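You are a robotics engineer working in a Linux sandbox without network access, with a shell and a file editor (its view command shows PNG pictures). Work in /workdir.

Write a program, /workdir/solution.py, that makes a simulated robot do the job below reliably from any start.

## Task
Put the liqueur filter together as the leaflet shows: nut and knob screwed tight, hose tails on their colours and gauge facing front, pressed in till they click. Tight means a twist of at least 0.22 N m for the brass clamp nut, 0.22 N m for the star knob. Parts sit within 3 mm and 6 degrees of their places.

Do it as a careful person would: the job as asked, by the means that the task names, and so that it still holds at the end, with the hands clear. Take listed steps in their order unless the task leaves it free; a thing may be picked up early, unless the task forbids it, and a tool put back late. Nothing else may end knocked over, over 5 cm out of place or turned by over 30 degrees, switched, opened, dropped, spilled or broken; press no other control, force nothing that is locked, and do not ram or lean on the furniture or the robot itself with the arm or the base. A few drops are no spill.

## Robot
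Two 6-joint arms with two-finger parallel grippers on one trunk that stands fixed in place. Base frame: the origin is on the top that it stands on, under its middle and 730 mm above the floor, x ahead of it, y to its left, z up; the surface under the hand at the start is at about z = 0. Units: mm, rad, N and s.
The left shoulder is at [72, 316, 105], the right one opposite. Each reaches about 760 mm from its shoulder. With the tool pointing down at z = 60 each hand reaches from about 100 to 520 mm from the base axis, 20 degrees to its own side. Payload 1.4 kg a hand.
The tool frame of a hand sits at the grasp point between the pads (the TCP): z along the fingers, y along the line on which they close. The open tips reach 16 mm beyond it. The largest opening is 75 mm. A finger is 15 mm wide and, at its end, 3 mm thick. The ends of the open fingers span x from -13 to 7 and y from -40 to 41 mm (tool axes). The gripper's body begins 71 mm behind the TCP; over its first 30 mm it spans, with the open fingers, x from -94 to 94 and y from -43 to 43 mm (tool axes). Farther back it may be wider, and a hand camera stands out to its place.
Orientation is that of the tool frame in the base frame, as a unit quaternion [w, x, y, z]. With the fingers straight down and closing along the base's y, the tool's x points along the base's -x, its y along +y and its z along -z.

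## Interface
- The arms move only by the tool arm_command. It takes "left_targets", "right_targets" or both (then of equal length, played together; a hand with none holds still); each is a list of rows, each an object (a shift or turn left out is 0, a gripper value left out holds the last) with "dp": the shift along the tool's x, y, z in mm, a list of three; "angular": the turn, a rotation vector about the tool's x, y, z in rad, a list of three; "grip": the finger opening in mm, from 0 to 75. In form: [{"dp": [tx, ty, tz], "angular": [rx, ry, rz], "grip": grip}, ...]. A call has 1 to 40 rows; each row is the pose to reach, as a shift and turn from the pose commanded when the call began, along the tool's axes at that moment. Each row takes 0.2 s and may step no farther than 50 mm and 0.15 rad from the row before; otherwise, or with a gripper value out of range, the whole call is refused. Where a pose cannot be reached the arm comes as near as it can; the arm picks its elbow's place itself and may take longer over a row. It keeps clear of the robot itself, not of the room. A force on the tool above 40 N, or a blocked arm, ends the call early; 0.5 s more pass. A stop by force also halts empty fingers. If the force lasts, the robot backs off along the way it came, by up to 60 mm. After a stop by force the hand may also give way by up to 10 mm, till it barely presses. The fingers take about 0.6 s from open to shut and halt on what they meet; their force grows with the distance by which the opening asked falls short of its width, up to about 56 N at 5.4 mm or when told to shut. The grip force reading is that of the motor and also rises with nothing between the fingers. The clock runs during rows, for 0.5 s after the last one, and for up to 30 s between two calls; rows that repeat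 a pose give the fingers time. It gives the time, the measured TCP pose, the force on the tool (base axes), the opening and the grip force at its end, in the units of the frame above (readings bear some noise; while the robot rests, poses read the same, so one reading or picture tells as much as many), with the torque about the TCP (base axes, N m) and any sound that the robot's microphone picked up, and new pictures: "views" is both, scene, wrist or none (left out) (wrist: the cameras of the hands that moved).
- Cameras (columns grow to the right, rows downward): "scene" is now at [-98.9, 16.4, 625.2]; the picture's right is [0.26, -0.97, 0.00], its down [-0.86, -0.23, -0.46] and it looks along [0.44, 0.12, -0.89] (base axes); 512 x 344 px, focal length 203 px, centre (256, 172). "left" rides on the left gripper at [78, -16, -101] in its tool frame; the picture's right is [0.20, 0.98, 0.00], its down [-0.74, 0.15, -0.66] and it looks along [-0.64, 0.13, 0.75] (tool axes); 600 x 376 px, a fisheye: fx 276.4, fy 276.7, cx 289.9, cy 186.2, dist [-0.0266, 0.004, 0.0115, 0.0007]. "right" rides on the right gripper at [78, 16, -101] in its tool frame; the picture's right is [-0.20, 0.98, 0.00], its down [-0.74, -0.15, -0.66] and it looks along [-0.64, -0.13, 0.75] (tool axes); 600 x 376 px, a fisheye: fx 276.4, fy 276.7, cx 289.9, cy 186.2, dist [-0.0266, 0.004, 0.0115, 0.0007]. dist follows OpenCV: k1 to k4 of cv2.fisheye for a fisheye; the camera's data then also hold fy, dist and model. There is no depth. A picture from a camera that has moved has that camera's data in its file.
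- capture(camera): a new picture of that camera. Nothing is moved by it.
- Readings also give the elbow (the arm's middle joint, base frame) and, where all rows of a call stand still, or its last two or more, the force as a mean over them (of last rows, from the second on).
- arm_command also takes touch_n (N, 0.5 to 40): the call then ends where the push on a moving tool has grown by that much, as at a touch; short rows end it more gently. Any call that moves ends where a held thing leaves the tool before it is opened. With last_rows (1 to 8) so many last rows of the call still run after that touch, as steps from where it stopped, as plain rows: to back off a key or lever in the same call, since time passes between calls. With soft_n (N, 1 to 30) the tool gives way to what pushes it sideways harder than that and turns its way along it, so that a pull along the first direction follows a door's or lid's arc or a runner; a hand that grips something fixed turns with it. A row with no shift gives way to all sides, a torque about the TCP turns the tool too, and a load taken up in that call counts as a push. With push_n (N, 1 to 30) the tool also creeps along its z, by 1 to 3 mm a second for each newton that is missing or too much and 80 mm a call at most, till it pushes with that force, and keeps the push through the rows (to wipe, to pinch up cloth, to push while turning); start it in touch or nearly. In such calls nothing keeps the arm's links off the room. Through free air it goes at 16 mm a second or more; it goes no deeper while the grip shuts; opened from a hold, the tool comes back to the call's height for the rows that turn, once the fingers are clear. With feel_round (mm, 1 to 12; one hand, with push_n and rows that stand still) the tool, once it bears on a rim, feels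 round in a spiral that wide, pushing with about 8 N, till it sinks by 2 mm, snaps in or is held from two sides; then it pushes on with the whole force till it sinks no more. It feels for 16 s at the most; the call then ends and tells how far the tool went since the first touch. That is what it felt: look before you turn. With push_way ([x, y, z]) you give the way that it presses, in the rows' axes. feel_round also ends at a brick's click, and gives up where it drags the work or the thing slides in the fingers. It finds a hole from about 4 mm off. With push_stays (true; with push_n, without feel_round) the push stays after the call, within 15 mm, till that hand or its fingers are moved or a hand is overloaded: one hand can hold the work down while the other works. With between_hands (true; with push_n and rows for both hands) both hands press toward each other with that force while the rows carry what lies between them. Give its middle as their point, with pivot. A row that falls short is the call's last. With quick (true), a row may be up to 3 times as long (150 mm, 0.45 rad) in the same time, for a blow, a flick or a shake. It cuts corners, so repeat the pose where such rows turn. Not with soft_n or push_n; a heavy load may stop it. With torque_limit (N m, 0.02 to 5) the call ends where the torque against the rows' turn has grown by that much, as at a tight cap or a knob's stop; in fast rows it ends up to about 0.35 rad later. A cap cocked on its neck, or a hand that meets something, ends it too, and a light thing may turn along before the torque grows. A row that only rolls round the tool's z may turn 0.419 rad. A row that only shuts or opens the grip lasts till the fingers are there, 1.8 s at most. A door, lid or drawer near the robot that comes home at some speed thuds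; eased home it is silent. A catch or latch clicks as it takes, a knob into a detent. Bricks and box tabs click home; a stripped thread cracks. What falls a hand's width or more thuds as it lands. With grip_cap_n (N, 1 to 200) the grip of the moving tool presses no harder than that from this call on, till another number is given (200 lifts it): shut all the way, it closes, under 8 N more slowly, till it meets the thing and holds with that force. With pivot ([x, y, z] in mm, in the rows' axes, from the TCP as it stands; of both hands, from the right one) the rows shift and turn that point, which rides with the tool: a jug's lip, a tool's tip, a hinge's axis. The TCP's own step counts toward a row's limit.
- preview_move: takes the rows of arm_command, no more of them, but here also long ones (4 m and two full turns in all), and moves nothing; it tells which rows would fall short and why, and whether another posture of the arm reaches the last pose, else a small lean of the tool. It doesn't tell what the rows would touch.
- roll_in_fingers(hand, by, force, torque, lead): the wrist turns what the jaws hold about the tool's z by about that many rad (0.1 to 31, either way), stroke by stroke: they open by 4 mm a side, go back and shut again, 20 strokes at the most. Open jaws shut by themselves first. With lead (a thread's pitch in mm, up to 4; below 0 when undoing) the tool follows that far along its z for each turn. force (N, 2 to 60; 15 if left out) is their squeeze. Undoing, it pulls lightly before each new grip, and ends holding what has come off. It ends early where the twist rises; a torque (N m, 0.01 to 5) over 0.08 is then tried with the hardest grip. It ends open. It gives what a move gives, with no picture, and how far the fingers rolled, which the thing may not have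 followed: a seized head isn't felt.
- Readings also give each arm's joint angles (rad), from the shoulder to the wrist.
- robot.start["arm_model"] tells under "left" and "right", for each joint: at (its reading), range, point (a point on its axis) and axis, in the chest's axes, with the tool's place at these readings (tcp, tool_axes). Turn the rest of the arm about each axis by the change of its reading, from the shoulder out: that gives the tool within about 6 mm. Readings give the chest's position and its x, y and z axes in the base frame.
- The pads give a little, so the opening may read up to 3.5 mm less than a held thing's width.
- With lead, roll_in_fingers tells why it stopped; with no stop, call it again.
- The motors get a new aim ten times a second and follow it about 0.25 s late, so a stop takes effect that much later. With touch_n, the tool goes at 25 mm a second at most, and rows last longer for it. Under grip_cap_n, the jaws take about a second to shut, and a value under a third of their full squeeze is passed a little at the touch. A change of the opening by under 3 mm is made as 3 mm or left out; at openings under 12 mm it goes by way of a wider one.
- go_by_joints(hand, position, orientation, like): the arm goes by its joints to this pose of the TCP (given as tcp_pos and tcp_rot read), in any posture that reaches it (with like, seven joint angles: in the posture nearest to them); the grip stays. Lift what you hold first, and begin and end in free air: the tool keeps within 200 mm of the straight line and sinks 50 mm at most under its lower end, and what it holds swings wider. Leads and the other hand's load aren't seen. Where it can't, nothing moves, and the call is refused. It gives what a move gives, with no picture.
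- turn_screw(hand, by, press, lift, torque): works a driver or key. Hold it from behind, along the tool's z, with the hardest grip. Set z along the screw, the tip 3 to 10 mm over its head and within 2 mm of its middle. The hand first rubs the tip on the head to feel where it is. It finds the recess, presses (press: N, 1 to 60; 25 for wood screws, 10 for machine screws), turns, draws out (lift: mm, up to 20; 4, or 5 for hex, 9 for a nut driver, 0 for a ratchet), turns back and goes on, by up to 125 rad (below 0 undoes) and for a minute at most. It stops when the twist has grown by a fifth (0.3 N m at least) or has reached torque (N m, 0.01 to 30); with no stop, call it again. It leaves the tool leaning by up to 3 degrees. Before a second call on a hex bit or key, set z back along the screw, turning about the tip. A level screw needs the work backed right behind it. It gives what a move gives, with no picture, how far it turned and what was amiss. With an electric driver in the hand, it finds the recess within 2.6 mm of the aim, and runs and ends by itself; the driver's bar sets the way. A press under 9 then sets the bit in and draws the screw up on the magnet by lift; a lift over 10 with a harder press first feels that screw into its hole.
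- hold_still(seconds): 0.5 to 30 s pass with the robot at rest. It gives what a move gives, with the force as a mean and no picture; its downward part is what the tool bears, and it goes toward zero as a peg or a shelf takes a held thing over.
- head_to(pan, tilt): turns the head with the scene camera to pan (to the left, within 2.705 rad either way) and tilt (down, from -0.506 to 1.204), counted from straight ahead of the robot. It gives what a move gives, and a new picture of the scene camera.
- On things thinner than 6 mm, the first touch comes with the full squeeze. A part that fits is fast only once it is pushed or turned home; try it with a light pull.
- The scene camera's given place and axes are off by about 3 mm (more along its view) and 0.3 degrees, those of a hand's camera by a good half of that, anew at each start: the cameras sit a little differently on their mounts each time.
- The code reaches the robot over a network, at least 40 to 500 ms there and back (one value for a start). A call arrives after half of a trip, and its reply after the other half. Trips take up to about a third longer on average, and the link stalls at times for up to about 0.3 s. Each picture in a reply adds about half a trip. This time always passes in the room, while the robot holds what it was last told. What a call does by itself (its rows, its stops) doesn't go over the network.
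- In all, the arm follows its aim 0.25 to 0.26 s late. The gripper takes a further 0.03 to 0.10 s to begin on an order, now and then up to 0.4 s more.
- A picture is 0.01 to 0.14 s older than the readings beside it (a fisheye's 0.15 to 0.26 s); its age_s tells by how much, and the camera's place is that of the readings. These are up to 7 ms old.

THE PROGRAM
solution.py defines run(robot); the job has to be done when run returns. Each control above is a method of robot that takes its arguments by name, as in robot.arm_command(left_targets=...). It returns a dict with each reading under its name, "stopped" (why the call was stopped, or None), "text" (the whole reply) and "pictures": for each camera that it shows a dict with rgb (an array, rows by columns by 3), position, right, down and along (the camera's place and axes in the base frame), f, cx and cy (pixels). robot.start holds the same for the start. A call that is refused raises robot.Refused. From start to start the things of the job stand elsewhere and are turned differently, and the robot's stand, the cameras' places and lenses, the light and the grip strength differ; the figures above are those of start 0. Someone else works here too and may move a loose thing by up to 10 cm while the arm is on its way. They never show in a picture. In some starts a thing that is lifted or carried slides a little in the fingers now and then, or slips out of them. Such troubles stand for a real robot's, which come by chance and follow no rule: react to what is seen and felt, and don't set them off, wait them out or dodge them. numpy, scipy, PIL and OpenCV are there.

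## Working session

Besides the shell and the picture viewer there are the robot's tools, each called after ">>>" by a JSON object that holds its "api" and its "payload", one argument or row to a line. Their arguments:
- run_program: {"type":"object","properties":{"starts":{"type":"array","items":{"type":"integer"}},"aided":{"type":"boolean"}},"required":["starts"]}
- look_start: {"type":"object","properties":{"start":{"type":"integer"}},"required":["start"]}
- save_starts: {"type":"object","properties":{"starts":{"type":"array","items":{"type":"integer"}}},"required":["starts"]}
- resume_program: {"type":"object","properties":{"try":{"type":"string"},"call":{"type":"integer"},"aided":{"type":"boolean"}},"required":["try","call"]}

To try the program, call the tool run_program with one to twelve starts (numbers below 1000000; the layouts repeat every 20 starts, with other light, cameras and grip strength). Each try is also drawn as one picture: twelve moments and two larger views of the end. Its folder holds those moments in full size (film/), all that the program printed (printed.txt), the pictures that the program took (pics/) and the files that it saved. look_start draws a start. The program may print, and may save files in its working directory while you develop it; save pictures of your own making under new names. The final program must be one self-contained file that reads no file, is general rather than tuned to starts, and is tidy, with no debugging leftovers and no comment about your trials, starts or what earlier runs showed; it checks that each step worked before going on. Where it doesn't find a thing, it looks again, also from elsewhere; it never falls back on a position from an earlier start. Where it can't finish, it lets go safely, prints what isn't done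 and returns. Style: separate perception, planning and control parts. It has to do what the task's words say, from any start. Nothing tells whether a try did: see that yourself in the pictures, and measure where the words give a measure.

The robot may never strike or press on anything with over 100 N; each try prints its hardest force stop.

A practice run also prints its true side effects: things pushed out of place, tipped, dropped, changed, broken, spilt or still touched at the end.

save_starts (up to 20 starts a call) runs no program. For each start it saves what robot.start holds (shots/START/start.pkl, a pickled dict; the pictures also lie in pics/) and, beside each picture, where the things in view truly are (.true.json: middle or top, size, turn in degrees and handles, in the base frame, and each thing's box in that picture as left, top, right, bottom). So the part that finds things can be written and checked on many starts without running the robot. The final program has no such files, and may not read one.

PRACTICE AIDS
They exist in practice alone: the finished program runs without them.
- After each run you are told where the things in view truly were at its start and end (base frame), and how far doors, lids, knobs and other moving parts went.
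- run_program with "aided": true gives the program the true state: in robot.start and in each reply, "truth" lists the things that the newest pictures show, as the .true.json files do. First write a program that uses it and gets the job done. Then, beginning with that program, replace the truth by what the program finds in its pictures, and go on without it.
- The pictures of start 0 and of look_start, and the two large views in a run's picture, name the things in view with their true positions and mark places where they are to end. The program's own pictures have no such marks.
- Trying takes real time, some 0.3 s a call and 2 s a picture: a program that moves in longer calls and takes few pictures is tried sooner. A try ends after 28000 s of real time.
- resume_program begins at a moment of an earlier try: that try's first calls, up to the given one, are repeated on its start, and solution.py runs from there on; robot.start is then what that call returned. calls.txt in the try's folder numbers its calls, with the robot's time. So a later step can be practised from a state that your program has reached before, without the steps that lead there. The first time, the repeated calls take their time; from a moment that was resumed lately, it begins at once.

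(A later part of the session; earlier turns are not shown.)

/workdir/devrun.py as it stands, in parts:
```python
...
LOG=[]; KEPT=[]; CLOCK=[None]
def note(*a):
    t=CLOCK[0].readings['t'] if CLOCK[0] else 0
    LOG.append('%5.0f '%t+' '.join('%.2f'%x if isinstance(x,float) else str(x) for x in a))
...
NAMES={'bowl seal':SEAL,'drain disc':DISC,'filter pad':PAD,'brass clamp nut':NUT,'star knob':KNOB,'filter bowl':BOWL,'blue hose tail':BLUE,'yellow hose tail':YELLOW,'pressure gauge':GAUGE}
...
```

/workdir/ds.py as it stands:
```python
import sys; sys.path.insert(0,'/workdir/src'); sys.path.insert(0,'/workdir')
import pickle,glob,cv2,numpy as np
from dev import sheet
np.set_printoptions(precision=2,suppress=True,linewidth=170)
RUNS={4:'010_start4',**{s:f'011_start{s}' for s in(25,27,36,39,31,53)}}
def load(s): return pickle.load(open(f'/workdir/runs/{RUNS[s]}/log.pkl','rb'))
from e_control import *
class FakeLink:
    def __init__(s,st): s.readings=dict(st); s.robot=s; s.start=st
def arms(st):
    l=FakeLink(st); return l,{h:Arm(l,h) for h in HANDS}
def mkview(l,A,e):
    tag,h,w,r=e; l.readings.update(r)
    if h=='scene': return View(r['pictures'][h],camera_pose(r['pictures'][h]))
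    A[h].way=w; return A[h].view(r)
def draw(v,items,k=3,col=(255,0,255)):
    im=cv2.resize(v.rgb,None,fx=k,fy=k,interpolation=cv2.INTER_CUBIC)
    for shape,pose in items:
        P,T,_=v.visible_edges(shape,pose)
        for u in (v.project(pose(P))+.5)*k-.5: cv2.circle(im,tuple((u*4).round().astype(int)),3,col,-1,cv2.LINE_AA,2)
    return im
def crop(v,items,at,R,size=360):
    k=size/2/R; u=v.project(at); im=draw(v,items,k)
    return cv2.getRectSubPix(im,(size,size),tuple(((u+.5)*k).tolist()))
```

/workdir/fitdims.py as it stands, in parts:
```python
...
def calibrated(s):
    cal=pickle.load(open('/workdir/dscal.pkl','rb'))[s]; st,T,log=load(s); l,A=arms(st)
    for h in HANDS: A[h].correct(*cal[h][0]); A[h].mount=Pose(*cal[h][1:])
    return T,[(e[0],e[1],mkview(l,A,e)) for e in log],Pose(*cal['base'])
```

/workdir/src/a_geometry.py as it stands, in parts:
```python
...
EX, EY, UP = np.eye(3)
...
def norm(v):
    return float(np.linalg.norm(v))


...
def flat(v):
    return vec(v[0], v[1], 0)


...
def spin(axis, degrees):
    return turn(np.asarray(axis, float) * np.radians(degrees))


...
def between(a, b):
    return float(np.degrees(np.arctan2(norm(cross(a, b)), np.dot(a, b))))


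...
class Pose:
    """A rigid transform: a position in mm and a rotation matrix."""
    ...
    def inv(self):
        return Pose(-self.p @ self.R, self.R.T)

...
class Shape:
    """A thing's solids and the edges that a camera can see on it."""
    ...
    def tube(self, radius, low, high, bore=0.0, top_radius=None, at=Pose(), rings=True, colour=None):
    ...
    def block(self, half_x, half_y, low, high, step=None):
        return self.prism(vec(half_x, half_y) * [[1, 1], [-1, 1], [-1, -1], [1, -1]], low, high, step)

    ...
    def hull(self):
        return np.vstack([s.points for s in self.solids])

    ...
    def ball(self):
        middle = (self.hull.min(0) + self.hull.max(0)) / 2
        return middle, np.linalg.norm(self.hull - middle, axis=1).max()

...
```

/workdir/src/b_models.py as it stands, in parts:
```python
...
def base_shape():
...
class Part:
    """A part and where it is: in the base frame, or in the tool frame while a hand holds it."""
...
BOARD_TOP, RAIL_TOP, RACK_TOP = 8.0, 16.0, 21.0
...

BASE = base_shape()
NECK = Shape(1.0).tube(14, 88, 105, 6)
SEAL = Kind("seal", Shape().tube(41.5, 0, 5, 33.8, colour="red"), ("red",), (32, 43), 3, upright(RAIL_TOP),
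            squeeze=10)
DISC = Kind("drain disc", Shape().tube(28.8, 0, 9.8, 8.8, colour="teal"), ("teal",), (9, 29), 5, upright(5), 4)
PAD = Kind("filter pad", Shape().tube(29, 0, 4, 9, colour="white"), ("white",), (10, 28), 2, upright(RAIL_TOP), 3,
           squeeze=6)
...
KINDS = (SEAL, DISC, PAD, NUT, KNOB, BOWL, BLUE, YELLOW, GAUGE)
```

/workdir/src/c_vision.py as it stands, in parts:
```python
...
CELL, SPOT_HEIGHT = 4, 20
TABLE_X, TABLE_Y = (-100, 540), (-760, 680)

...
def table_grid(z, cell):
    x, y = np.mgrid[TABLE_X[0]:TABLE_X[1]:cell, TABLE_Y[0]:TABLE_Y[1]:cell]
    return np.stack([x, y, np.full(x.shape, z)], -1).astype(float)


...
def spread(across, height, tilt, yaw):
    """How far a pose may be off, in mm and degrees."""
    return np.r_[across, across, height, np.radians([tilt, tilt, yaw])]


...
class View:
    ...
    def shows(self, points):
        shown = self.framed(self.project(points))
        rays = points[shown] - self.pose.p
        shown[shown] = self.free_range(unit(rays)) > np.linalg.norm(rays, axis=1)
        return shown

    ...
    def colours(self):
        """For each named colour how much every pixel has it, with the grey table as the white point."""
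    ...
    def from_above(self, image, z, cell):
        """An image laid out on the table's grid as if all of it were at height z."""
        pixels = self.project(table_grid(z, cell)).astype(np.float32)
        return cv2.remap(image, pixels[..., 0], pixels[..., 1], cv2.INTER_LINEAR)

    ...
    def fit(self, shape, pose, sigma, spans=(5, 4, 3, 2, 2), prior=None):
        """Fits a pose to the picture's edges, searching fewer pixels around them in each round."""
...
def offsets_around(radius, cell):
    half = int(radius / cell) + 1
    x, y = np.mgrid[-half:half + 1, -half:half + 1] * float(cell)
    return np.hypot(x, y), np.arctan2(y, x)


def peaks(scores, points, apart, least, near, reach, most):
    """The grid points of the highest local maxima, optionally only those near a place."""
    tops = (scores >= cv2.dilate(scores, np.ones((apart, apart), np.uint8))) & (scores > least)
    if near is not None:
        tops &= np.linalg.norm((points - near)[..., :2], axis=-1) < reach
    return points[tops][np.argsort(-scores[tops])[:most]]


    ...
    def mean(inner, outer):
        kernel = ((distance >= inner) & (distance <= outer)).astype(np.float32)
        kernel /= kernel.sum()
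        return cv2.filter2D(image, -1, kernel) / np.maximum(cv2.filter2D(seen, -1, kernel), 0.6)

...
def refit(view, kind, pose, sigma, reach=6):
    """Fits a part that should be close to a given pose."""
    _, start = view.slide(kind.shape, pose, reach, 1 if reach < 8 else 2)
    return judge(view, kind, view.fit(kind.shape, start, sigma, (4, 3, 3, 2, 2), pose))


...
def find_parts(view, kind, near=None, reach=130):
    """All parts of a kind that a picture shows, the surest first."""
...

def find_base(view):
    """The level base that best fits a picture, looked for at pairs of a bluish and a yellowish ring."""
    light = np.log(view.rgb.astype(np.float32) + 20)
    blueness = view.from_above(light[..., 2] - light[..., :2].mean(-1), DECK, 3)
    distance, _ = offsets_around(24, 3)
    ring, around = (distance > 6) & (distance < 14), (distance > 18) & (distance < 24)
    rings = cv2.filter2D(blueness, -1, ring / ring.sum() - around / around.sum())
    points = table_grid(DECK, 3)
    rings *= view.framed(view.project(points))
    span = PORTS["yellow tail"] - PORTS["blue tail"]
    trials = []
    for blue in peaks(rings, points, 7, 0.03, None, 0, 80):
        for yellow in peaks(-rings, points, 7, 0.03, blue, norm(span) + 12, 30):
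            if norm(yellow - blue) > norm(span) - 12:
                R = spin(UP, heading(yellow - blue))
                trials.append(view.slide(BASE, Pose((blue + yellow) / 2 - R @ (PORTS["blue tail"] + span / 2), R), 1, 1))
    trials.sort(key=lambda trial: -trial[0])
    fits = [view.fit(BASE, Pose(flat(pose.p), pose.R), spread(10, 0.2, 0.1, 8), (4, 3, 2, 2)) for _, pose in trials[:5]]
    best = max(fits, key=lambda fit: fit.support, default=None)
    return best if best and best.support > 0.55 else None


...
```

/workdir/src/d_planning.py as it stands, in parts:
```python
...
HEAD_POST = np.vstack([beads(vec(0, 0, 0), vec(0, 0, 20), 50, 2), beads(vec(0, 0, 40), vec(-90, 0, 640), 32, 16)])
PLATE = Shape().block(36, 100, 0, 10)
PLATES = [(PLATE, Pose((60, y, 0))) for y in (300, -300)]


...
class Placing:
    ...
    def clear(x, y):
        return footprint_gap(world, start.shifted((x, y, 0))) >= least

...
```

View /workdir/start0/pics/000_scene.png

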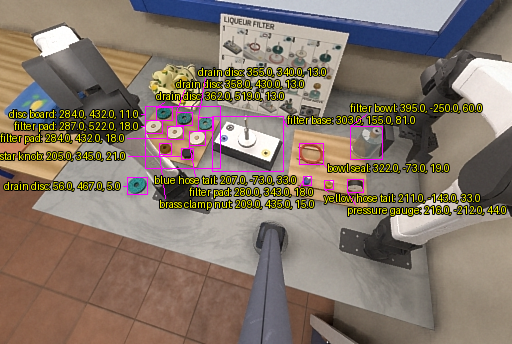

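```bash
cd /workdir; cat fitdims.py | head -50; python3 - <<'E'
import ds
st,T,log=ds.load(27)
for e in log: print(e[0],e[1],end=' | ')
print()
for x in T: print(x)
import pickle
t=pickle.load(open('truth0.pkl','rb')); print(type(t),len(t))
E
```

```text
from ds import *
def refine(make,D,free,obs,rounds=(3,2,2),sig=spread(20,20,10,10)):
    "obs: list of [view,pose]; alternate pose fit and Schur-reduced dimension update"
    D=dict(D)
    for span in rounds:
        S=make(D); H=np.eye(len(free))*.3; g=np.zeros(len(free)); sup=[]
        Ss=[make({**D,k:D[k]+1e-3}) for k in free]
        for o in obs:
            v=o[0]; f=v.fit(S,o[1],sig,(span+1,span)); o[1]=p=f.pose; sup.append(f.support)
            eye=p.inv(v.pose.p); PA,TA=S.edges(eye); P,T,_=v.visible_edges(S,p)
            if len(P)<10: continue
            from scipy.spatial import cKDTree
            idx=cKDTree(np.c_[PA,TA]).query(np.c_[P,T])[1]; tg,n,w=v.match(p,P,T,span)
            m=lambda X:((v.project(X)-tg)*n).sum(1); e=m(p(P)); w=w/(1+(e/(.3*span))**2)
            h=np.array([.1,.1,.1,1e-3,1e-3,1e-3]); Jp=np.stack([m(p.stepped(d)(P))-e for d in np.diag(h)],1)/h
            Jd=[]
            for s2 in Ss:
                P2=s2.edges(eye)[0]; Jd.append((m(p(P2[idx]))-e)/1e-3 if len(P2)==len(PA) else e*0)
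            Jd=np.stack(Jd,1); A=Jp.T@(Jp*w[:,None])+np.diag(sig**-2); Bm=Jp.T@(Jd*w[:,None])
            H+=Jd.T@(Jd*w[:,None])-Bm.T@np.linalg.solve(A,Bm); g+=Jd.T@(w*e)-Bm.T@np.linalg.solve(A,Jp.T@(w*e))
        d=-np.linalg.solve(H,g)
        for k,x in zip(free,d): D[k]+=float(np.clip(1.3*x,-2,2))
    print({k:round(x,2) for k,x in D.items()},'support',np.round(np.mean(sup),2),'sd',np.sqrt(np.diag(np.linalg.inv(H)))*.5)
    return D
def calibrated(s):
    cal=pickle.load(open('/workdir/dscal.pkl','rb'))[s]; st,T,log=load(s); l,A=arms(st)
    for h in HANDS: A[h].correct(*cal[h][0]); A[h].mount=Pose(*cal[h][1:])
    return T,[(e[0],e[1],mkview(l,A,e)) for e in log],Pose(*cal['base'])
survey left | survey right | scene scene | scene scene | scene scene | cal left | cal left | cal left | survey left | survey left | survey left | cal right | cal right | cal right | survey right | survey right | drain disc left | drain disc left | filter pad left | brass clamp nut left | star knob left | bowl seal right | blue hose tail right | yellow hose tail right | pressure gauge right | filter bowl right | 
{'name': 'filter base', 'centre': [354.0, -78.0, 81.0], 'size': [230.0, 130.0, 161.0], 'yaw': -91.0, 'tilt': 0, 'foot_top_z': [0.0, 161.0]}
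{'name': 'drain disc', 'centre': [404.0, 320.0, 13.0], 'size': [58.0, 58.0, 10.0], 'yaw': 87.0, 'tilt': 0, 'foot_top_z': [8.0, 18.0]}
{'name': 'filter pad', 'centre': [326.0, 279.0, 18.0], 'size': [58.0, 58.0, 4.0], 'yaw': 90.0, 'tilt': 0, 'foot_top_z': [16.0, 20.0]}
{'name': 'drain disc', 'centre': [401.0, 189.0, 13.0], 'size': [58.0, 58.0, 10.0], 'yaw': 90.0, 'tilt': 0, 'foot_top_z': [8.0, 18.0]}
{'name': 'filter pad', 'centre': [326.0, 189.0, 18.0], 'size': [58.0, 58.0, 4.0], 'yaw': 90.0, 'tilt': 0, 'foot_top_z': [16.0, 20.0]}
{'name': 'drain disc', 'centre': [401.0, 99.0, 13.0], 'size': [58.0, 58.0, 10.0], 'yaw': 90.0, 'tilt': 0, 'foot_top_z': [8.0, 18.0]}
{'name': 'filter pad', 'centre': [326.0, 99.0, 18.0], 'size': [58.0, 58.0, 4.0], 'yaw': 90.0, 'tilt': 0, 'foot_top_z': [16.0, 20.0]}
{'name': 'drain disc', 'centre': [83.0, 155.0, 5.0], 'size': [58.0, 58.0, 10.0], 'yaw': 173.0, 'tilt': 0, 'foot_top_z': [0.0, 10.0]}
{'name': 'bowl seal', 'centre': [385.0, -334.0, 19.0], 'size': [83.0, 83.0, 5.0], 'yaw': 85.0, 'tilt': 0, 'foot_top_z': [16.0, 21.0]}
{'name': 'filter bowl', 'centre': [462.0, -463.0, 60.0], 'size': [82.0, 82.0, 105.0], 'yaw': -1.0, 'tilt': 0, 'foot_top_z': [8.0, 113.0]}
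{'name': 'brass clamp nut', 'centre': [256.0, 161.0, 15.0], 'size': [37.0, 37.0, 14.0], 'yaw': -136.0, 'tilt': 0, 'foot_top_z': [8.0, 22.0]}
{'name': 'star knob', 'centre': [251.0, 99.0, 21.0], 'size': [40.0, 40.0, 26.0], 'yaw': 90.0, 'tilt': 0, 'foot_top_z': [8.0, 34.0]}
{'name': 'blue hose tail', 'centre': [261.0, -241.0, 12.0], 'size': [24.0, 24.0, 48.0], 'yaw': 127.0, 'tilt': 86, 'foot_top_z': [-4.0, 29.0]}
{'name': 'yellow hose tail', 'centre': [264.0, -386.0, 33.0], 'size': [24.0, 24.0, 48.0], 'yaw': -95.0, 'tilt': 0, 'foot_top_z': [9.0, 57.0]}
{'name': 'pressure gauge', 'centre': [204.0, -430.0, 20.0], 'size': [45.0, 18.0, 71.0], 'yaw': -5.0, 'tilt': 82, 'foot_top_z': [-7.0, 48.0]}
{'name': 'bowl board', 'centre': [349.0, -393.0, 10.0], 'size': [260.0, 270.0, 20.0], 'yaw': -95.0, 'tilt': 0, 'foot_top_z': [0.0, 20.0]}
{'name': 'disc board', 'centre': [326.0, 189.0, 11.0], 'size': [270.0, 218.0, 21.0], 'yaw': -90.0, 'tilt': 0, 'foot_top_z': [0.0, 21.0]}
{'name': 'folded blue t-shirt', 'centre': [334.0, 728.0, 52.0], 'size': [189.0, 229.0, 21.0], 'yaw': -90.0, 'tilt': 0, 'foot_top_z': [39.0, 64.0]}
{'name': 'filter leaflet', 'centre': [622.0, -80.0, 133.0], 'size': [420.0, 193.0, 265.0], 'yaw': -87.0, 'tilt': 0, 'foot_top_z': [0.0, 265.0]}
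<class 'dict'> 20
```

```bash
cd /workdir; python3 - <<'E'
import pickle,numpy as np
t=pickle.load(open('truth0.pkl','rb'))
for s in range(20):
    T=t[s]
    if isinstance(T,dict): print(T.keys()); break
    short={'bowl seal':'seal','drain disc':'D','filter pad':'P','brass clamp nut':'nut','star knob':'knob','filter bowl':'bowl','blue hose tail':'blue','yellow hose tail':'yel','pressure gauge':'G','filter base':'BASE','disc board':'DB','bowl board':'BB'}
    print(s,' '.join('%s(%d,%d,%d%s)'%(short.get(x['name'],x['name']),*x['centre'],(' t%d'%x['tilt'] if x['tilt']>5 else '')+(' y%d'%x['yaw'] if x['tilt']>45 or x['name'] in('filter base','disc board','bowl board','pressure gauge') else '')) for x in T))
E
```

```text
0 BASE(303,155,81 y-98) D(362,519,13) P(287,522,18) D(358,430,13) P(284,432,18) D(355,340,13) P(280,343,18) D(56,467,5) seal(322,-73,19) bowl(395,-250,60) nut(209,435,15) knob(205,345,21) blue(207,-73,33) yel(211,-143,33) G(216,-212,44 y-86) DB(284,432,11 y-92)
1 BASE(295,116,81 y175) D(372,546,13) P(297,552,18) D(364,456,13) P(289,463,18) D(352,290,5) P(281,373,18) D(28,486,5) seal(328,-78,19) bowl(397,-180,60) nut(214,469,15) knob(206,380,21) blue(212,-75,33) yel(215,-145,33) G(217,-215,44 y-88) DB(289,463,11 y-95)Traceback (most recent call last):
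  File "<stdin>", line 7, in <module>
  File "<stdin>", line 7, in <genexpr>
KeyError: 'tilt'
```

```bash
cd /workdir; python3 - <<'E'
import pickle,numpy as np
t=pickle.load(open('truth0.pkl','rb'))
for s in range(20):
    T=t[s]
    short={'bowl seal':'seal','drain disc':'D','filter pad':'P','brass clamp nut':'nut','star knob':'knob','filter bowl':'bowl','blue hose tail':'blue','yellow hose tail':'yel','pressure gauge':'G','filter base':'BASE','disc board':'DB','bowl board':'BB'}
    print(s,' '.join('%s(%d,%d%s)'%(short.get(x['name'],x['name']),*x['centre'][:2],(' t%d'%x['tilt'] if x.get('tilt',0)>5 else '')+(' y%d'%x['yaw'] if x.get('tilt',0)>45 or x['name'] in('filter base','disc board','bowl board','pressure gauge') else '')) for x in T if x['name']!='filter pad'))
E
```

```text
0 BASE(303,155 y-98) D(362,519) D(358,430) D(355,340) D(56,467) seal(322,-73) bowl(395,-250) nut(209,435) knob(205,345) blue(207,-73) yel(211,-143) G(216,-212 y-86) DB(284,432 y-92)
1 BASE(295,116 y175) D(372,546) D(364,456) D(352,290) D(28,486) seal(328,-78) bowl(397,-180) nut(214,469) knob(206,380) blue(212,-75) yel(215,-145) G(217,-215 y-88) DB(289,463 y-95)
2 BASE(307,-180 y-17) D(363,241) D(360,112) D(358,22) D(37,121) seal(335,-371) bowl(404,-522) nut(210,116) knob(208,26) blue(221,-359) yel(218,-429) G(214,-499 y-93) lemon print tea towel(530,253)
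3 BASE(292,146 y26) D(367,547) D(364,457) D(362,367) D(21,518) seal(318,-55) bowl(414,-189) nut(214,461) knob(196,349) blue(192,-12 t90 y-155) yel(210,-128) G(216,-197 y-85) DB(289,459 y-92)
4 BASE(358,9 y-172) D(409,407) D(402,292) D(404,202) D(224,403) seal(383,-218) bowl(370,-423 t11) nut(252,289) knob(246,168) blue(284,-115 t90 y-121) yel(241,-289 t90 y0) G(268,-351 y-90) DB(327,291 y-89)
5 BASE(407,-4 y78) D(401,379) D(401,289) D(412,208) D(213,402 t15) seal(392,-238) bowl(446,-406) nut(251,289) knob(244,167) blue(274,-173 t90 y33) yel(272,-292) G(219,-306 t97 y22) BB(357,-298 y-94)
6 BASE(304,140 y-164) D(351,529) D(351,439) D(379,329) D(-1,478) seal(333,-69) bowl(387,-249) nut(201,428) knob(201,349) blue(201,-11 t90 y170) yel(218,-131) G(218,-201 y-90) DB(276,439 y-90)
7 BASE(354,-78 y-91) D(404,320) D(401,189) D(401,99) D(83,155) seal(385,-334) bowl(462,-463) nut(256,161) knob(251,99) blue(261,-241 t86 y127) yel(264,-386) G(204,-430 t82 y-5) BB(349,-393 y-95)
8 BASE(340,-209 y3) D(405,234) D(403,113) D(392,19) D(86,149) seal(368,-418) bowl(437,-527) nut(244,112) knob(224,8) blue(250,-345 t84 y19) yel(252,-479) G(251,-549 y-91) BB(337,-480 y-91)
9 BASE(351,-2 y-88) D(412,420) D(406,334) D(389,201) D(112,418) seal(383,-219) bowl(454,-325) nut(223,269) knob(239,201) blue(268,-211) yel(239,-297 t90 y92) G(268,-351 y-90) BB(353,-281 y-90)
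10 BASE(358,-4 y-10) D(408,381) D(402,291) D(395,202) D(203,421 t9) seal(372,-188) bowl(473,-295) nut(252,302) knob(240,188) blue(257,-179) yel(256,-249) G(255,-319 y-91) DB(327,297 y-94)
11 BASE(340,-11 y19) D(417,409 t15) D(389,272) D(378,183) seal(362,-233) bowl(372,-414) nut(226,290) knob(229,202) blue(248,-219) yel(244,-288) G(240,-358 y-93) BB(329,-293 y-93) DB(315,282 y-97)
12 BASE(291,104 y-77) D(346,524 t14) D(345,383) D(346,293) D(170,509) seal(343,-126) bowl(419,-291) nut(195,382) knob(190,277) blue(228,-120) yel(229,-190) G(230,-260 y-89) BB(314,-189 y-89)
13 BASE(394,-189 y95) D(434,204) D(415,111) D(414,21) D(110,131) seal(356,-413) bowl(329,-588) nut(265,112) knob(264,22) blue(255,-351 t90 y-64) yel(243,-478) G(244,-548 y-89) DB(340,112 y-91)
14 BASE(360,-14 y-87) D(436,375) D(415,285) D(429,202) D(241,418 t15) seal(378,-223) bowl(440,-402) nut(266,279) knob(274,203) blue(263,-214) yel(262,-284) G(261,-354 y-91) DB(341,282 y-88)
15 BASE(308,-175 y176) D(366,228) D(351,139) D(347,17) D(37,114) seal(329,-371) bowl(427,-505) nut(201,139) knob(186,66) blue(214,-370) yel(218,-440) G(221,-510 y-87) lemon print tea towel(530,253)
16 BASE(342,-195 y45) D(346,286) D(411,104) D(411,14) D(120,64) seal(361,-425) bowl(406,-599) nut(261,104) knob(261,14) blue(242,-375 t90 y0) yel(248,-492) G(251,-562 y-88) filter leaflet(613,-250)
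17 BASE(291,148 y136) D(367,553) D(351,439) D(351,349) D(8,428) seal(311,-70) bowl(341,-258) nut(201,439) knob(182,324) blue(196,-58) yel(193,-128) G(190,-197 y-93) DB(276,439 y-90)
18 BASE(348,-39 y-90) D(409,326) D(409,236) D(406,138) D(174,232) seal(383,-269) bowl(456,-431) nut(259,235) knob(260,145) blue(280,-194 t84 y14) yel(268,-331) G(268,-401 y-90) BB(353,-331 y-90)
19 BASE(301,168 y1) D(352,539) D(355,449) D(383,336) D(28,513) seal(333,-68) bowl(412,-270 t9) nut(206,443) knob(209,353) blue(209,-14 t90 y-29) yel(218,-131) G(245,-265 t103 y-17) DB(281,446 y-88)
```

```bash
cd /workdir; python3 - <<'E'
import re
p='src/b_models.py'; s=open(p).read()
s=s.replace('Shape().tube(29, 0, 4, 9, colour="white")','Shape().tube(29, 0, 4, 9, colour="light")')
s=s.replace('''BASE = base_shape()
''','''BASE = base_shape()
DISC_BOARD, BOWL_BOARD = Shape().block(109, 135, 0, BOARD_TOP, 8), Shape().block(135, 130, 0, BOARD_TOP, 8)
RACK, RACK_PLACE = Shape().block(15, 90, BOARD_TOP, RACK_TOP - 0.5), Pose((-85, 0, 0))
PLATE = Shape().block(36, 100, 0, 10)
PLATES = [(PLATE, Pose((60, y, 0))) for y in (300, -300)]
''')
open(p,'w').write(s)
p='src/d_planning.py'; s=open(p).read()
s=s.replace('''PLATE = Shape().block(36, 100, 0, 10)
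PLATES = [(PLATE, Pose((60, y, 0))) for y in (300, -300)]
''','')
open(p,'w').write(s)
p='src/c_vision.py'; s=open(p).read()
s=s.replace('''def find_base(view):''','''def overlaps(kind, pose, things):
    """Whether a part at a pose would take up the room of a known thing."""
    points = pose(kind.shape.skin)
    middle, radius = pose(kind.shape.ball[0]), kind.shape.ball[1]
    for shape, at in things:
        if norm(at(shape.ball[0]) - middle) < shape.ball[1] + radius:
            if (shape.distance(at.inv(points)) < 1).mean() > 0.2 or norm(flat(at(shape.ball[0]) - middle)) < 18:
                return True
    return False


def inventory(views, kind, things, count, near=None):
    """Up to so many parts of a kind that several views bear out and that are none of the known things."""
    proposals = sorted((fit for view in views for fit in find_parts(view, kind, near)), key=lambda fit: -fit.score)
    tried, rated = [], []
    for pose in (fit.pose for fit in proposals):
        middle = pose(kind.shape.ball[0])
        same = any(norm(middle - p) < 12 and between(pose.axis, axis) < 25 for p, axis in tried)
        if same or middle[0] > TABLE_REACH or overlaps(kind, pose, things):
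            continue
        tried.append((middle, pose.axis))
        votes = []
        for view in views:
            scale = view.focal[0] / norm(middle - view.pose.p)
            share = view.shows(pose(kind.shape.hull[::5])).mean()
            if scale > 0.5 and share > 0.6:
                votes.append((refit(view, kind, pose, spread(5, 3, 4, 8), 7), (scale * share) ** 2))
        total = sum(weight for _, weight in votes)
        rating = sum(fit.score * weight for fit, weight in votes) / (total + 0.25)
        note("rate", kind.name, middle, round(pose.tilt), rating, len(votes))
        if rating > 0.3:
            rated.append((rating, max(votes, key=lambda vote: vote[0].score * vote[1] ** 0.3)[0].pose))
    parts = []
    for _, pose in sorted(rated, key=lambda option: -option[0]):
        if len(parts) < count and not overlaps(kind, pose, [(kind.shape, part.pose) for part in parts]):
            parts.append(Part(kind, pose))
    return parts


def find_boards(views):
    """The shapes and poses of the two wooden boards."""
    seen = sum(view.sees_table for view in views)
    wood = sum(view.from_above(view.colours["wood"], BOARD_TOP, CELL) * view.sees_table for view in views)
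    wood, points = wood / np.maximum(seen, 1), table_grid(0, CELL)
    distance, angle = offsets_around(215, CELL)
    options = []
    for shape in (DISC_BOARD, BOWL_BOARD):
        half_x, half_y, _ = shape.hull.max(0)
        scores, yaws = [], np.arange(-20, 21, 2)
        for yaw in np.radians(yaws):
            out = np.maximum(distance * np.abs(np.cos(angle - yaw)) - half_x, distance * np.abs(np.sin(angle - yaw)) - half_y)
            inside, outside = (out < 0) & (out > -20), (out > 0) & (out < 20)
            scores.append(cv2.filter2D(wood, -1, inside / inside.sum() - outside / outside.sum()))
        fields = np.dstack([points, yaws[np.argmax(scores, 0)], np.max(scores, 0)])
        options.append([(found[4], shape, Pose(found[:3], spin(UP, found[3])))
                        for found in peaks(fields[..., 4], fields, 25, 0.2, None, 0, 4)])
    pairs = [pair for pair in product(*options) if norm(pair[0][2].p - pair[1][2].p) > 240]
    note("boards", [[(round(o[0], 2), o[2].p) for o in own] for own in options])
    return [board[1:] for board in max(pairs, key=lambda pair: pair[0][0] + pair[1][0], default=())]


def find_base(view):''')
s=s.replace('TABLE_X, TABLE_Y = (-100, 540), (-760, 680)','TABLE_X, TABLE_Y, TABLE_REACH = (-100, 540), (-760, 680), 500')
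open(p,'w').write(s)
E
cat > t22.py <<'E'
import devrun,time,sys
from devrun import *
from fitdims import calibrated
RN={v:k for k,v in NAMES.items()}
for s in [int(a) for a in sys.argv[1].split(',')]:
    T,V,b=calibrated(s); LOG.clear()
    views=[v for tag,h,v in V if tag in('survey','cal')][2:]
    for v in views: v.blockers=v.blockers[:1]+[(BASE,b)]
    if s==27:
        for v in views: print(v.tool.p,round(between(v.tool.axis,-UP)),end=';')
    t0=time.time(); B=find_boards(views); print(s,'boards',[(p.p,round(p.yaw)) for _,p in B],[(x['centre'],x['yaw']+90) for x in T if 'board' in x['name']],'%.1fs'%(time.time()-t0))
    things=[(BASE,b)]+PLATES
    for K in KINDS:
        t0=time.time(); n=len(LOG); P=inventory(views,K,things,K.count); things+=[(K.shape,p.pose) for p in P]
        tr=[x for x in T if x['name']==RN[K]]
        rs=sorted([float(l.split()[-2]) for l in LOG[n:]])[::-1]
        print('  ',K.name,'%.0fs'%(time.time()-t0),[(round(min([norm(p.middle-x['centre']) for x in tr],default=-1)),round(p.pose.tilt)) for p in P],[x.get('tilt') for x in tr if x.get('tilt')],rs[:K.count+2])
E
python3 t22.py 27,4,25 & python3 t22.py 31,36,39,53 > /tmp/o2; wait; cat /tmp/o2
```

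```text
[295.42   3.32 204.91] 17;[334.42 117.5  193.16] 11;[255.93 -93.62 206.9 ] 25;[170.67 170.56 169.67] 4;[221.13 343.53 172.78] 5;[ 74.03 459.17 170.3 ] 5;[ 286.76 -140.06  202.25] 15;[ 200.32 -114.27  193.83] 9;[ 368.17 -159.75  206.53] 23;[ 193.43 -197.13  170.67] 3;[ 223.91 -330.88  169.03] 2;27 boards [(array([324., 188.,   0.]), 0), (array([ 348., -392.,    0.]), -4)] [([349.0, -393.0, 10.0], -5.0), ([326.0, 189.0, 11.0], 0.0)] 1.9s
   seal 0s [(3, 1)] [] [0.81]
   drain disc 1s [(2, 0), (1, 1), (4, 0), (5, 1)] [] [0.87, 0.85, 0.75, 0.73]
   filter pad 1s [(1, 0), (1, 0), (4, 0)] [] [0.81, 0.77, 0.76]
   clamp nut 1s [(4, 1)] [] [0.81]
   star knob 2s [(1, 1)] [] [0.77]
   bowl 9s [] [] [0.0]
   blue tail 2s [(4, 88)] [86] [0.75, 0.16]
   yellow tail 2s [(4, 1)] [] [0.75]
   gauge 36s [(5, 81)] [82] [0.75, 0.15, 0.11]
4 boards [(array([328., 292.,   0.]), 2), (array([ 352., -280.,    0.]), 0)] [([327.0, 291.0, 11.0], 1.0), ([353.0, -281.0, 10.0], 0.0)] 1.3s
   seal 0s [(3, 0)] [] [0.82]
   drain disc 1s [(3, 0), (2, 0), (4, 1)] [] [0.84, 0.84, 0.81, 0.81, 0.76]
   filter pad 2s [(4, 0), (2, 0), (5, 1)] [] [0.8, 0.78, 0.74]
   clamp nut 0s [(9, 1)] [] [0.69]
   star knob 2s [(3, 4)] [] [0.78, 0.12]
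   bowl 8s [(18, 7)] [11] [0.54, 0.0]
   blue tail 1s [(10, 88)] [90] [0.57]
   yellow tail 2s [(4, 80)] [90] [0.63]
   gauge 37s [(4, 2)] [] [0.78, 0.15, 0.0]
25 boards [(array([324., 288.,   0.]), 0), (array([ 356., -296.,    0.]), -4)] [([357.0, -298.0, 10.0], -4.0), ([326.0, 289.0, 11.0], 0.0)] 1.2s
   seal 1s [(1, 1)] [] [0.81]
   drain disc 1s [(0, 0), (5, 0), (6, 12), (6, 0)] [15] [0.85, 0.79, 0.79, 0.74, 0.56]
   filter pad 2s [(4, 1), (4, 1), (4, 1)] [] [0.78, 0.77, 0.77, 0.71]
   clamp nut 1s [(4, 1)] [] [0.82]
   star knob 3s [(1, 2)] [] [0.82, 0.0]
   bowl 9s [] [] [0.26]
   blue tail 2s [(19, 104)] [90] [0.69, 0.48]
   yellow tail 3s [(2, 0)] [] [0.76, 0.1]
   gauge 38s [(2, 97)] [97] [0.7, 0.31, 0.0]
31 boards [(array([316., 280.,   0.]), -6), (array([ 328., -292.,    0.]), -2)] [([329.0, -293.0, 10.0], -3.0), ([315.0, 282.0, 11.0], -7.0)] 1.9s
   seal 1s [(2, 1)] [] [0.82]
   drain disc 1s [(3, 1), (4, 0), (7, 15)] [15] [0.87, 0.87, 0.82, 0.55, 0.0]
   filter pad 2s [(4, 0), (3, 0), (3, 1)] [] [0.79, 0.79, 0.78, 0.78, 0.69]
   clamp nut 1s [(3, 1)] [] [0.85, 0.25]
   star knob 3s [(4, 6)] [] [0.72]
   bowl 8s [] [] [0.15, 0.06]
   blue tail 1s [(5, 1)] [] [0.77]
   yellow tail 2s [(4, 1)] [] [0.78, 0.11]
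   gauge 37s [] [] [0.12]
36 boards [(array([336., 104.,   0.]), 0), (array([ 332., -484.,    0.]), 2)] [([336.0, 104.0, 11.0], 0.0), ([333.0, -488.0, 10.0], 2.0)] 1.1s
   seal 0s [(4, 0)] [] [0.77]
   drain disc 1s [(2, 0), (2, 1), (3, 1), (4, 1)] [] [0.86, 0.85, 0.82, 0.8]
   filter pad 2s [(3, 0), (3, 1), (4, 1)] [] [0.81, 0.79, 0.76]
   clamp nut 0s [(6, 1)] [] [0.66]
   star knob 2s [(3, 2)] [] [0.8]
   bowl 8s [] [] [0.0]
   blue tail 2s [(5, 91)] [90] [0.7]
   yellow tail 3s [(10, 2)] [] [0.68, 0.18]
   gauge 36s [(12, 13)] [] [0.61, 0.32, 0.0]
39 boards [(array([280., 448.,   0.]), 2), (array([ 300., -128.,    0.]), 0)] [([281.0, 446.0, 11.0], 2.0), ([303.0, -131.0, 10.0], 0.0)] 1.2s
   seal 0s [(4, 1)] [] [0.81]
   drain disc 1s [(3, 1), (7, 1), (5, 0), (7, 1)] [] [0.85, 0.73, 0.73, 0.59]
   filter pad 1s [(2, 0), (2, 0), (7, 1)] [] [0.8, 0.7, 0.68]
   clamp nut 0s [(2, 1)] [] [0.74]
   star knob 2s [(2, 2)] [] [0.8]
   bowl 7s [(7, 8)] [9] [0.58, 0.04]
   blue tail 1s [(9, 90)] [90] [0.73, 0.73]
   yellow tail 2s [(4, 1)] [] [0.73, 0.51, 0.5]
   gauge 45s [(2, 102)] [103] [0.76]
53 boards [(array([340., 112.,   0.]), 0), (array([ 324., -476.,    0.]), 0)] [([340.0, 112.0, 11.0], -1.0), ([328.0, -477.0, 10.0], 1.0)] 1.0s
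   seal 0s [(1, 1)] [] [0.78]
   drain disc 1s [(3, 0), (3, 1), (3, 2), (14, 0)] [] [0.86, 0.84, 0.8, 0.79, 0.75, 0.65]
   filter pad 2s [(2, 0), (1, 0), (2, 0)] [] [0.83, 0.81, 0.81, 0.75, 0.68]
   clamp nut 1s [(10, 1)] [] [0.81, 0.59]
   star knob 2s [(3, 1)] [] [0.73]
   bowl 8s [(6, 2)] [] [0.49, 0.0, 0.0]
   blue tail 2s [(6, 92)] [90] [0.36, 0.06]
   yellow tail 3s [(10, 3)] [] [0.56, 0.24]
   gauge 37s [(16, 26)] [] [0.54, 0.1, 0.0]
```

```bash
cd /workdir; ls runs/031_start9; grep -l -i "pull" runs/*/log.txt; grep -i -B3 -A3 "pull" runs/02[4-9]*/log.txt runs/03[01]*/log.txt | cut -c1-190 | tail -40; grep -n "push\|short\|left the" runs/031_start9/trace.txt | head -5 | cut -c1-200
```

```text
calls.txt
film
film.png
kept.pkl
knobtight.ck
lags.pkl
log.txt
pics
printed.txt
solution.py
trace.txt
runs/027_start9/log.txt
runs/029_start9/log.txt
runs/027_start9/log.txt-  823 felt [([169.0, -12.0, 81.0], -88.0, 0), ([172.0, -6.0, 175.0], 170.0, 4)] [176.8  -6.9 164.5] [0.4, 0.5, 1.3] [-0.04, 0.01, 0.0]
runs/027_start9/log.txt-      [pic 3]
runs/027_start9/log.txt-  830 turned [([169.0, -12.0, 81.0], -88.0, 0), ([171.0, -14.0, 175.0], 31.0, 5)] [172.8 -15.2 164.8] [-0.1, -3.6, 2.8] [0.0, 0.02, 0.03]
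runs/027_start9/log.txt:  833 pulled [([169.0, -12.0, 81.0], -88.0, 0), ([172.0, -13.0, 178.0], 31.0, 5)] [174.3 -13.7 169.2] [-0.3, 0.0, -2.0] [0.0, 0.02, -0.02]
runs/027_start9/log.txt-  837 released [([169.0, -12.0, 81.0], -88.0, 0), ([190.0, 121.0, 16.0], -122.0, 55)] [175.  -12.  171.9] [-0.6, -1.3, -0.7] [-0.01, 0.01, 0.0]
runs/027_start9/log.txt-      [pic 4]
--
runs/029_start9/log.txt-  823 turned [169.0, -12.0, 170.0] 126.00 0 [157.0, 183.0] [172.7 -14.4 160.3] [2.3, 1.3, 8.0] [-0.22, 0.26, 0.06]
runs/029_start9/log.txt-  826 turned [169.0, -12.0, 170.0] 81.00 0 [157.0, 183.0] [171.3 -14.4 160. ] [-1.7, -1.3, 5.1] [-0.09, -0.19, 0.08]
runs/029_start9/log.txt-  830 turned [169.0, -12.0, 170.0] 36.00 0 [157.0, 183.0] [170.2 -12.8 160. ] [0.3, -3.8, 3.2] [0.1, 0.04, 0.06]
runs/029_start9/log.txt:  832 pulled [169.0, -12.0, 170.0] 36.00 0 [157.0, 183.0] [170.5 -12.1 161.2] [0.6, -3.2, -6.5] [0.25, 0.05, 0.0]
runs/029_start9/log.txt-  836 released [169.0, -12.0, 170.0] 36.00 0 [157.0, 183.0] [170.1 -12.2 160.7] [-0.2, -2.6, -2.2] [-0.01, 0.0, 0.04]
runs/029_start9/log.txt-      [pic 2]
```

```bash
cd /workdir; cat runs/029_start9/solution.py; cat runs/031_start9/printed.txt | head
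```

```text
import sys; sys.path.insert(0,"/workdir")
from devrun import *
@resumed('/workdir/runs/027_start9/above.ck')
def run(job):
    arm=job.arms[1]; k=arm.load; w=job.world
    def tr(tag):
        r=job.link.call('capture',camera='right'); x=[x for x in r['truth'] if 'knob' in x['name']][0]; note(tag,x['centre'],x['yaw'],x['tilt'],x['foot_top_z'],arm.pose(k.pose.p),arm.reading('ft_force'),arm.reading('wrist_torque'))
        return vec(*x['centre'])
    for i in range(2):
        c=tr('above'); arm.settle(arm.pose.shifted(vec(169.2,-12.4,178)-c),0.4,k.pose.p,3)
    tr('aligned'); keep(job.look(arm),[(KNOB.shape,arm.pose@k.pose)])
    P=arm.pose
    for dz in (3,6,9,12):
        arm.line(P.shifted(-UP*dz),5); tr('down%d'%dz)
    keep(job.look(arm),[(KNOB.shape,arm.pose@k.pose)])
    P=arm.pose; c=P(k.pose.p)
    for a0 in (0,45,90):
        path=[arm.joints(P.turned(spin(UP,-a),c),-0.02) for a in range(a0+5,a0+46,5)]
        r=arm.follow(path,30,push=(0,0,-6)); tr('turned')
    arm.follow([arm.q],push=(0,0,6)); tr('pulled'); arm.relax()
    arm.release(55); tr('released')
    keep(job.look(arm),[(KNOB.shape,arm.pose@k.pose)])
checkpoint knobtight t 1137.7
cpu 2
```

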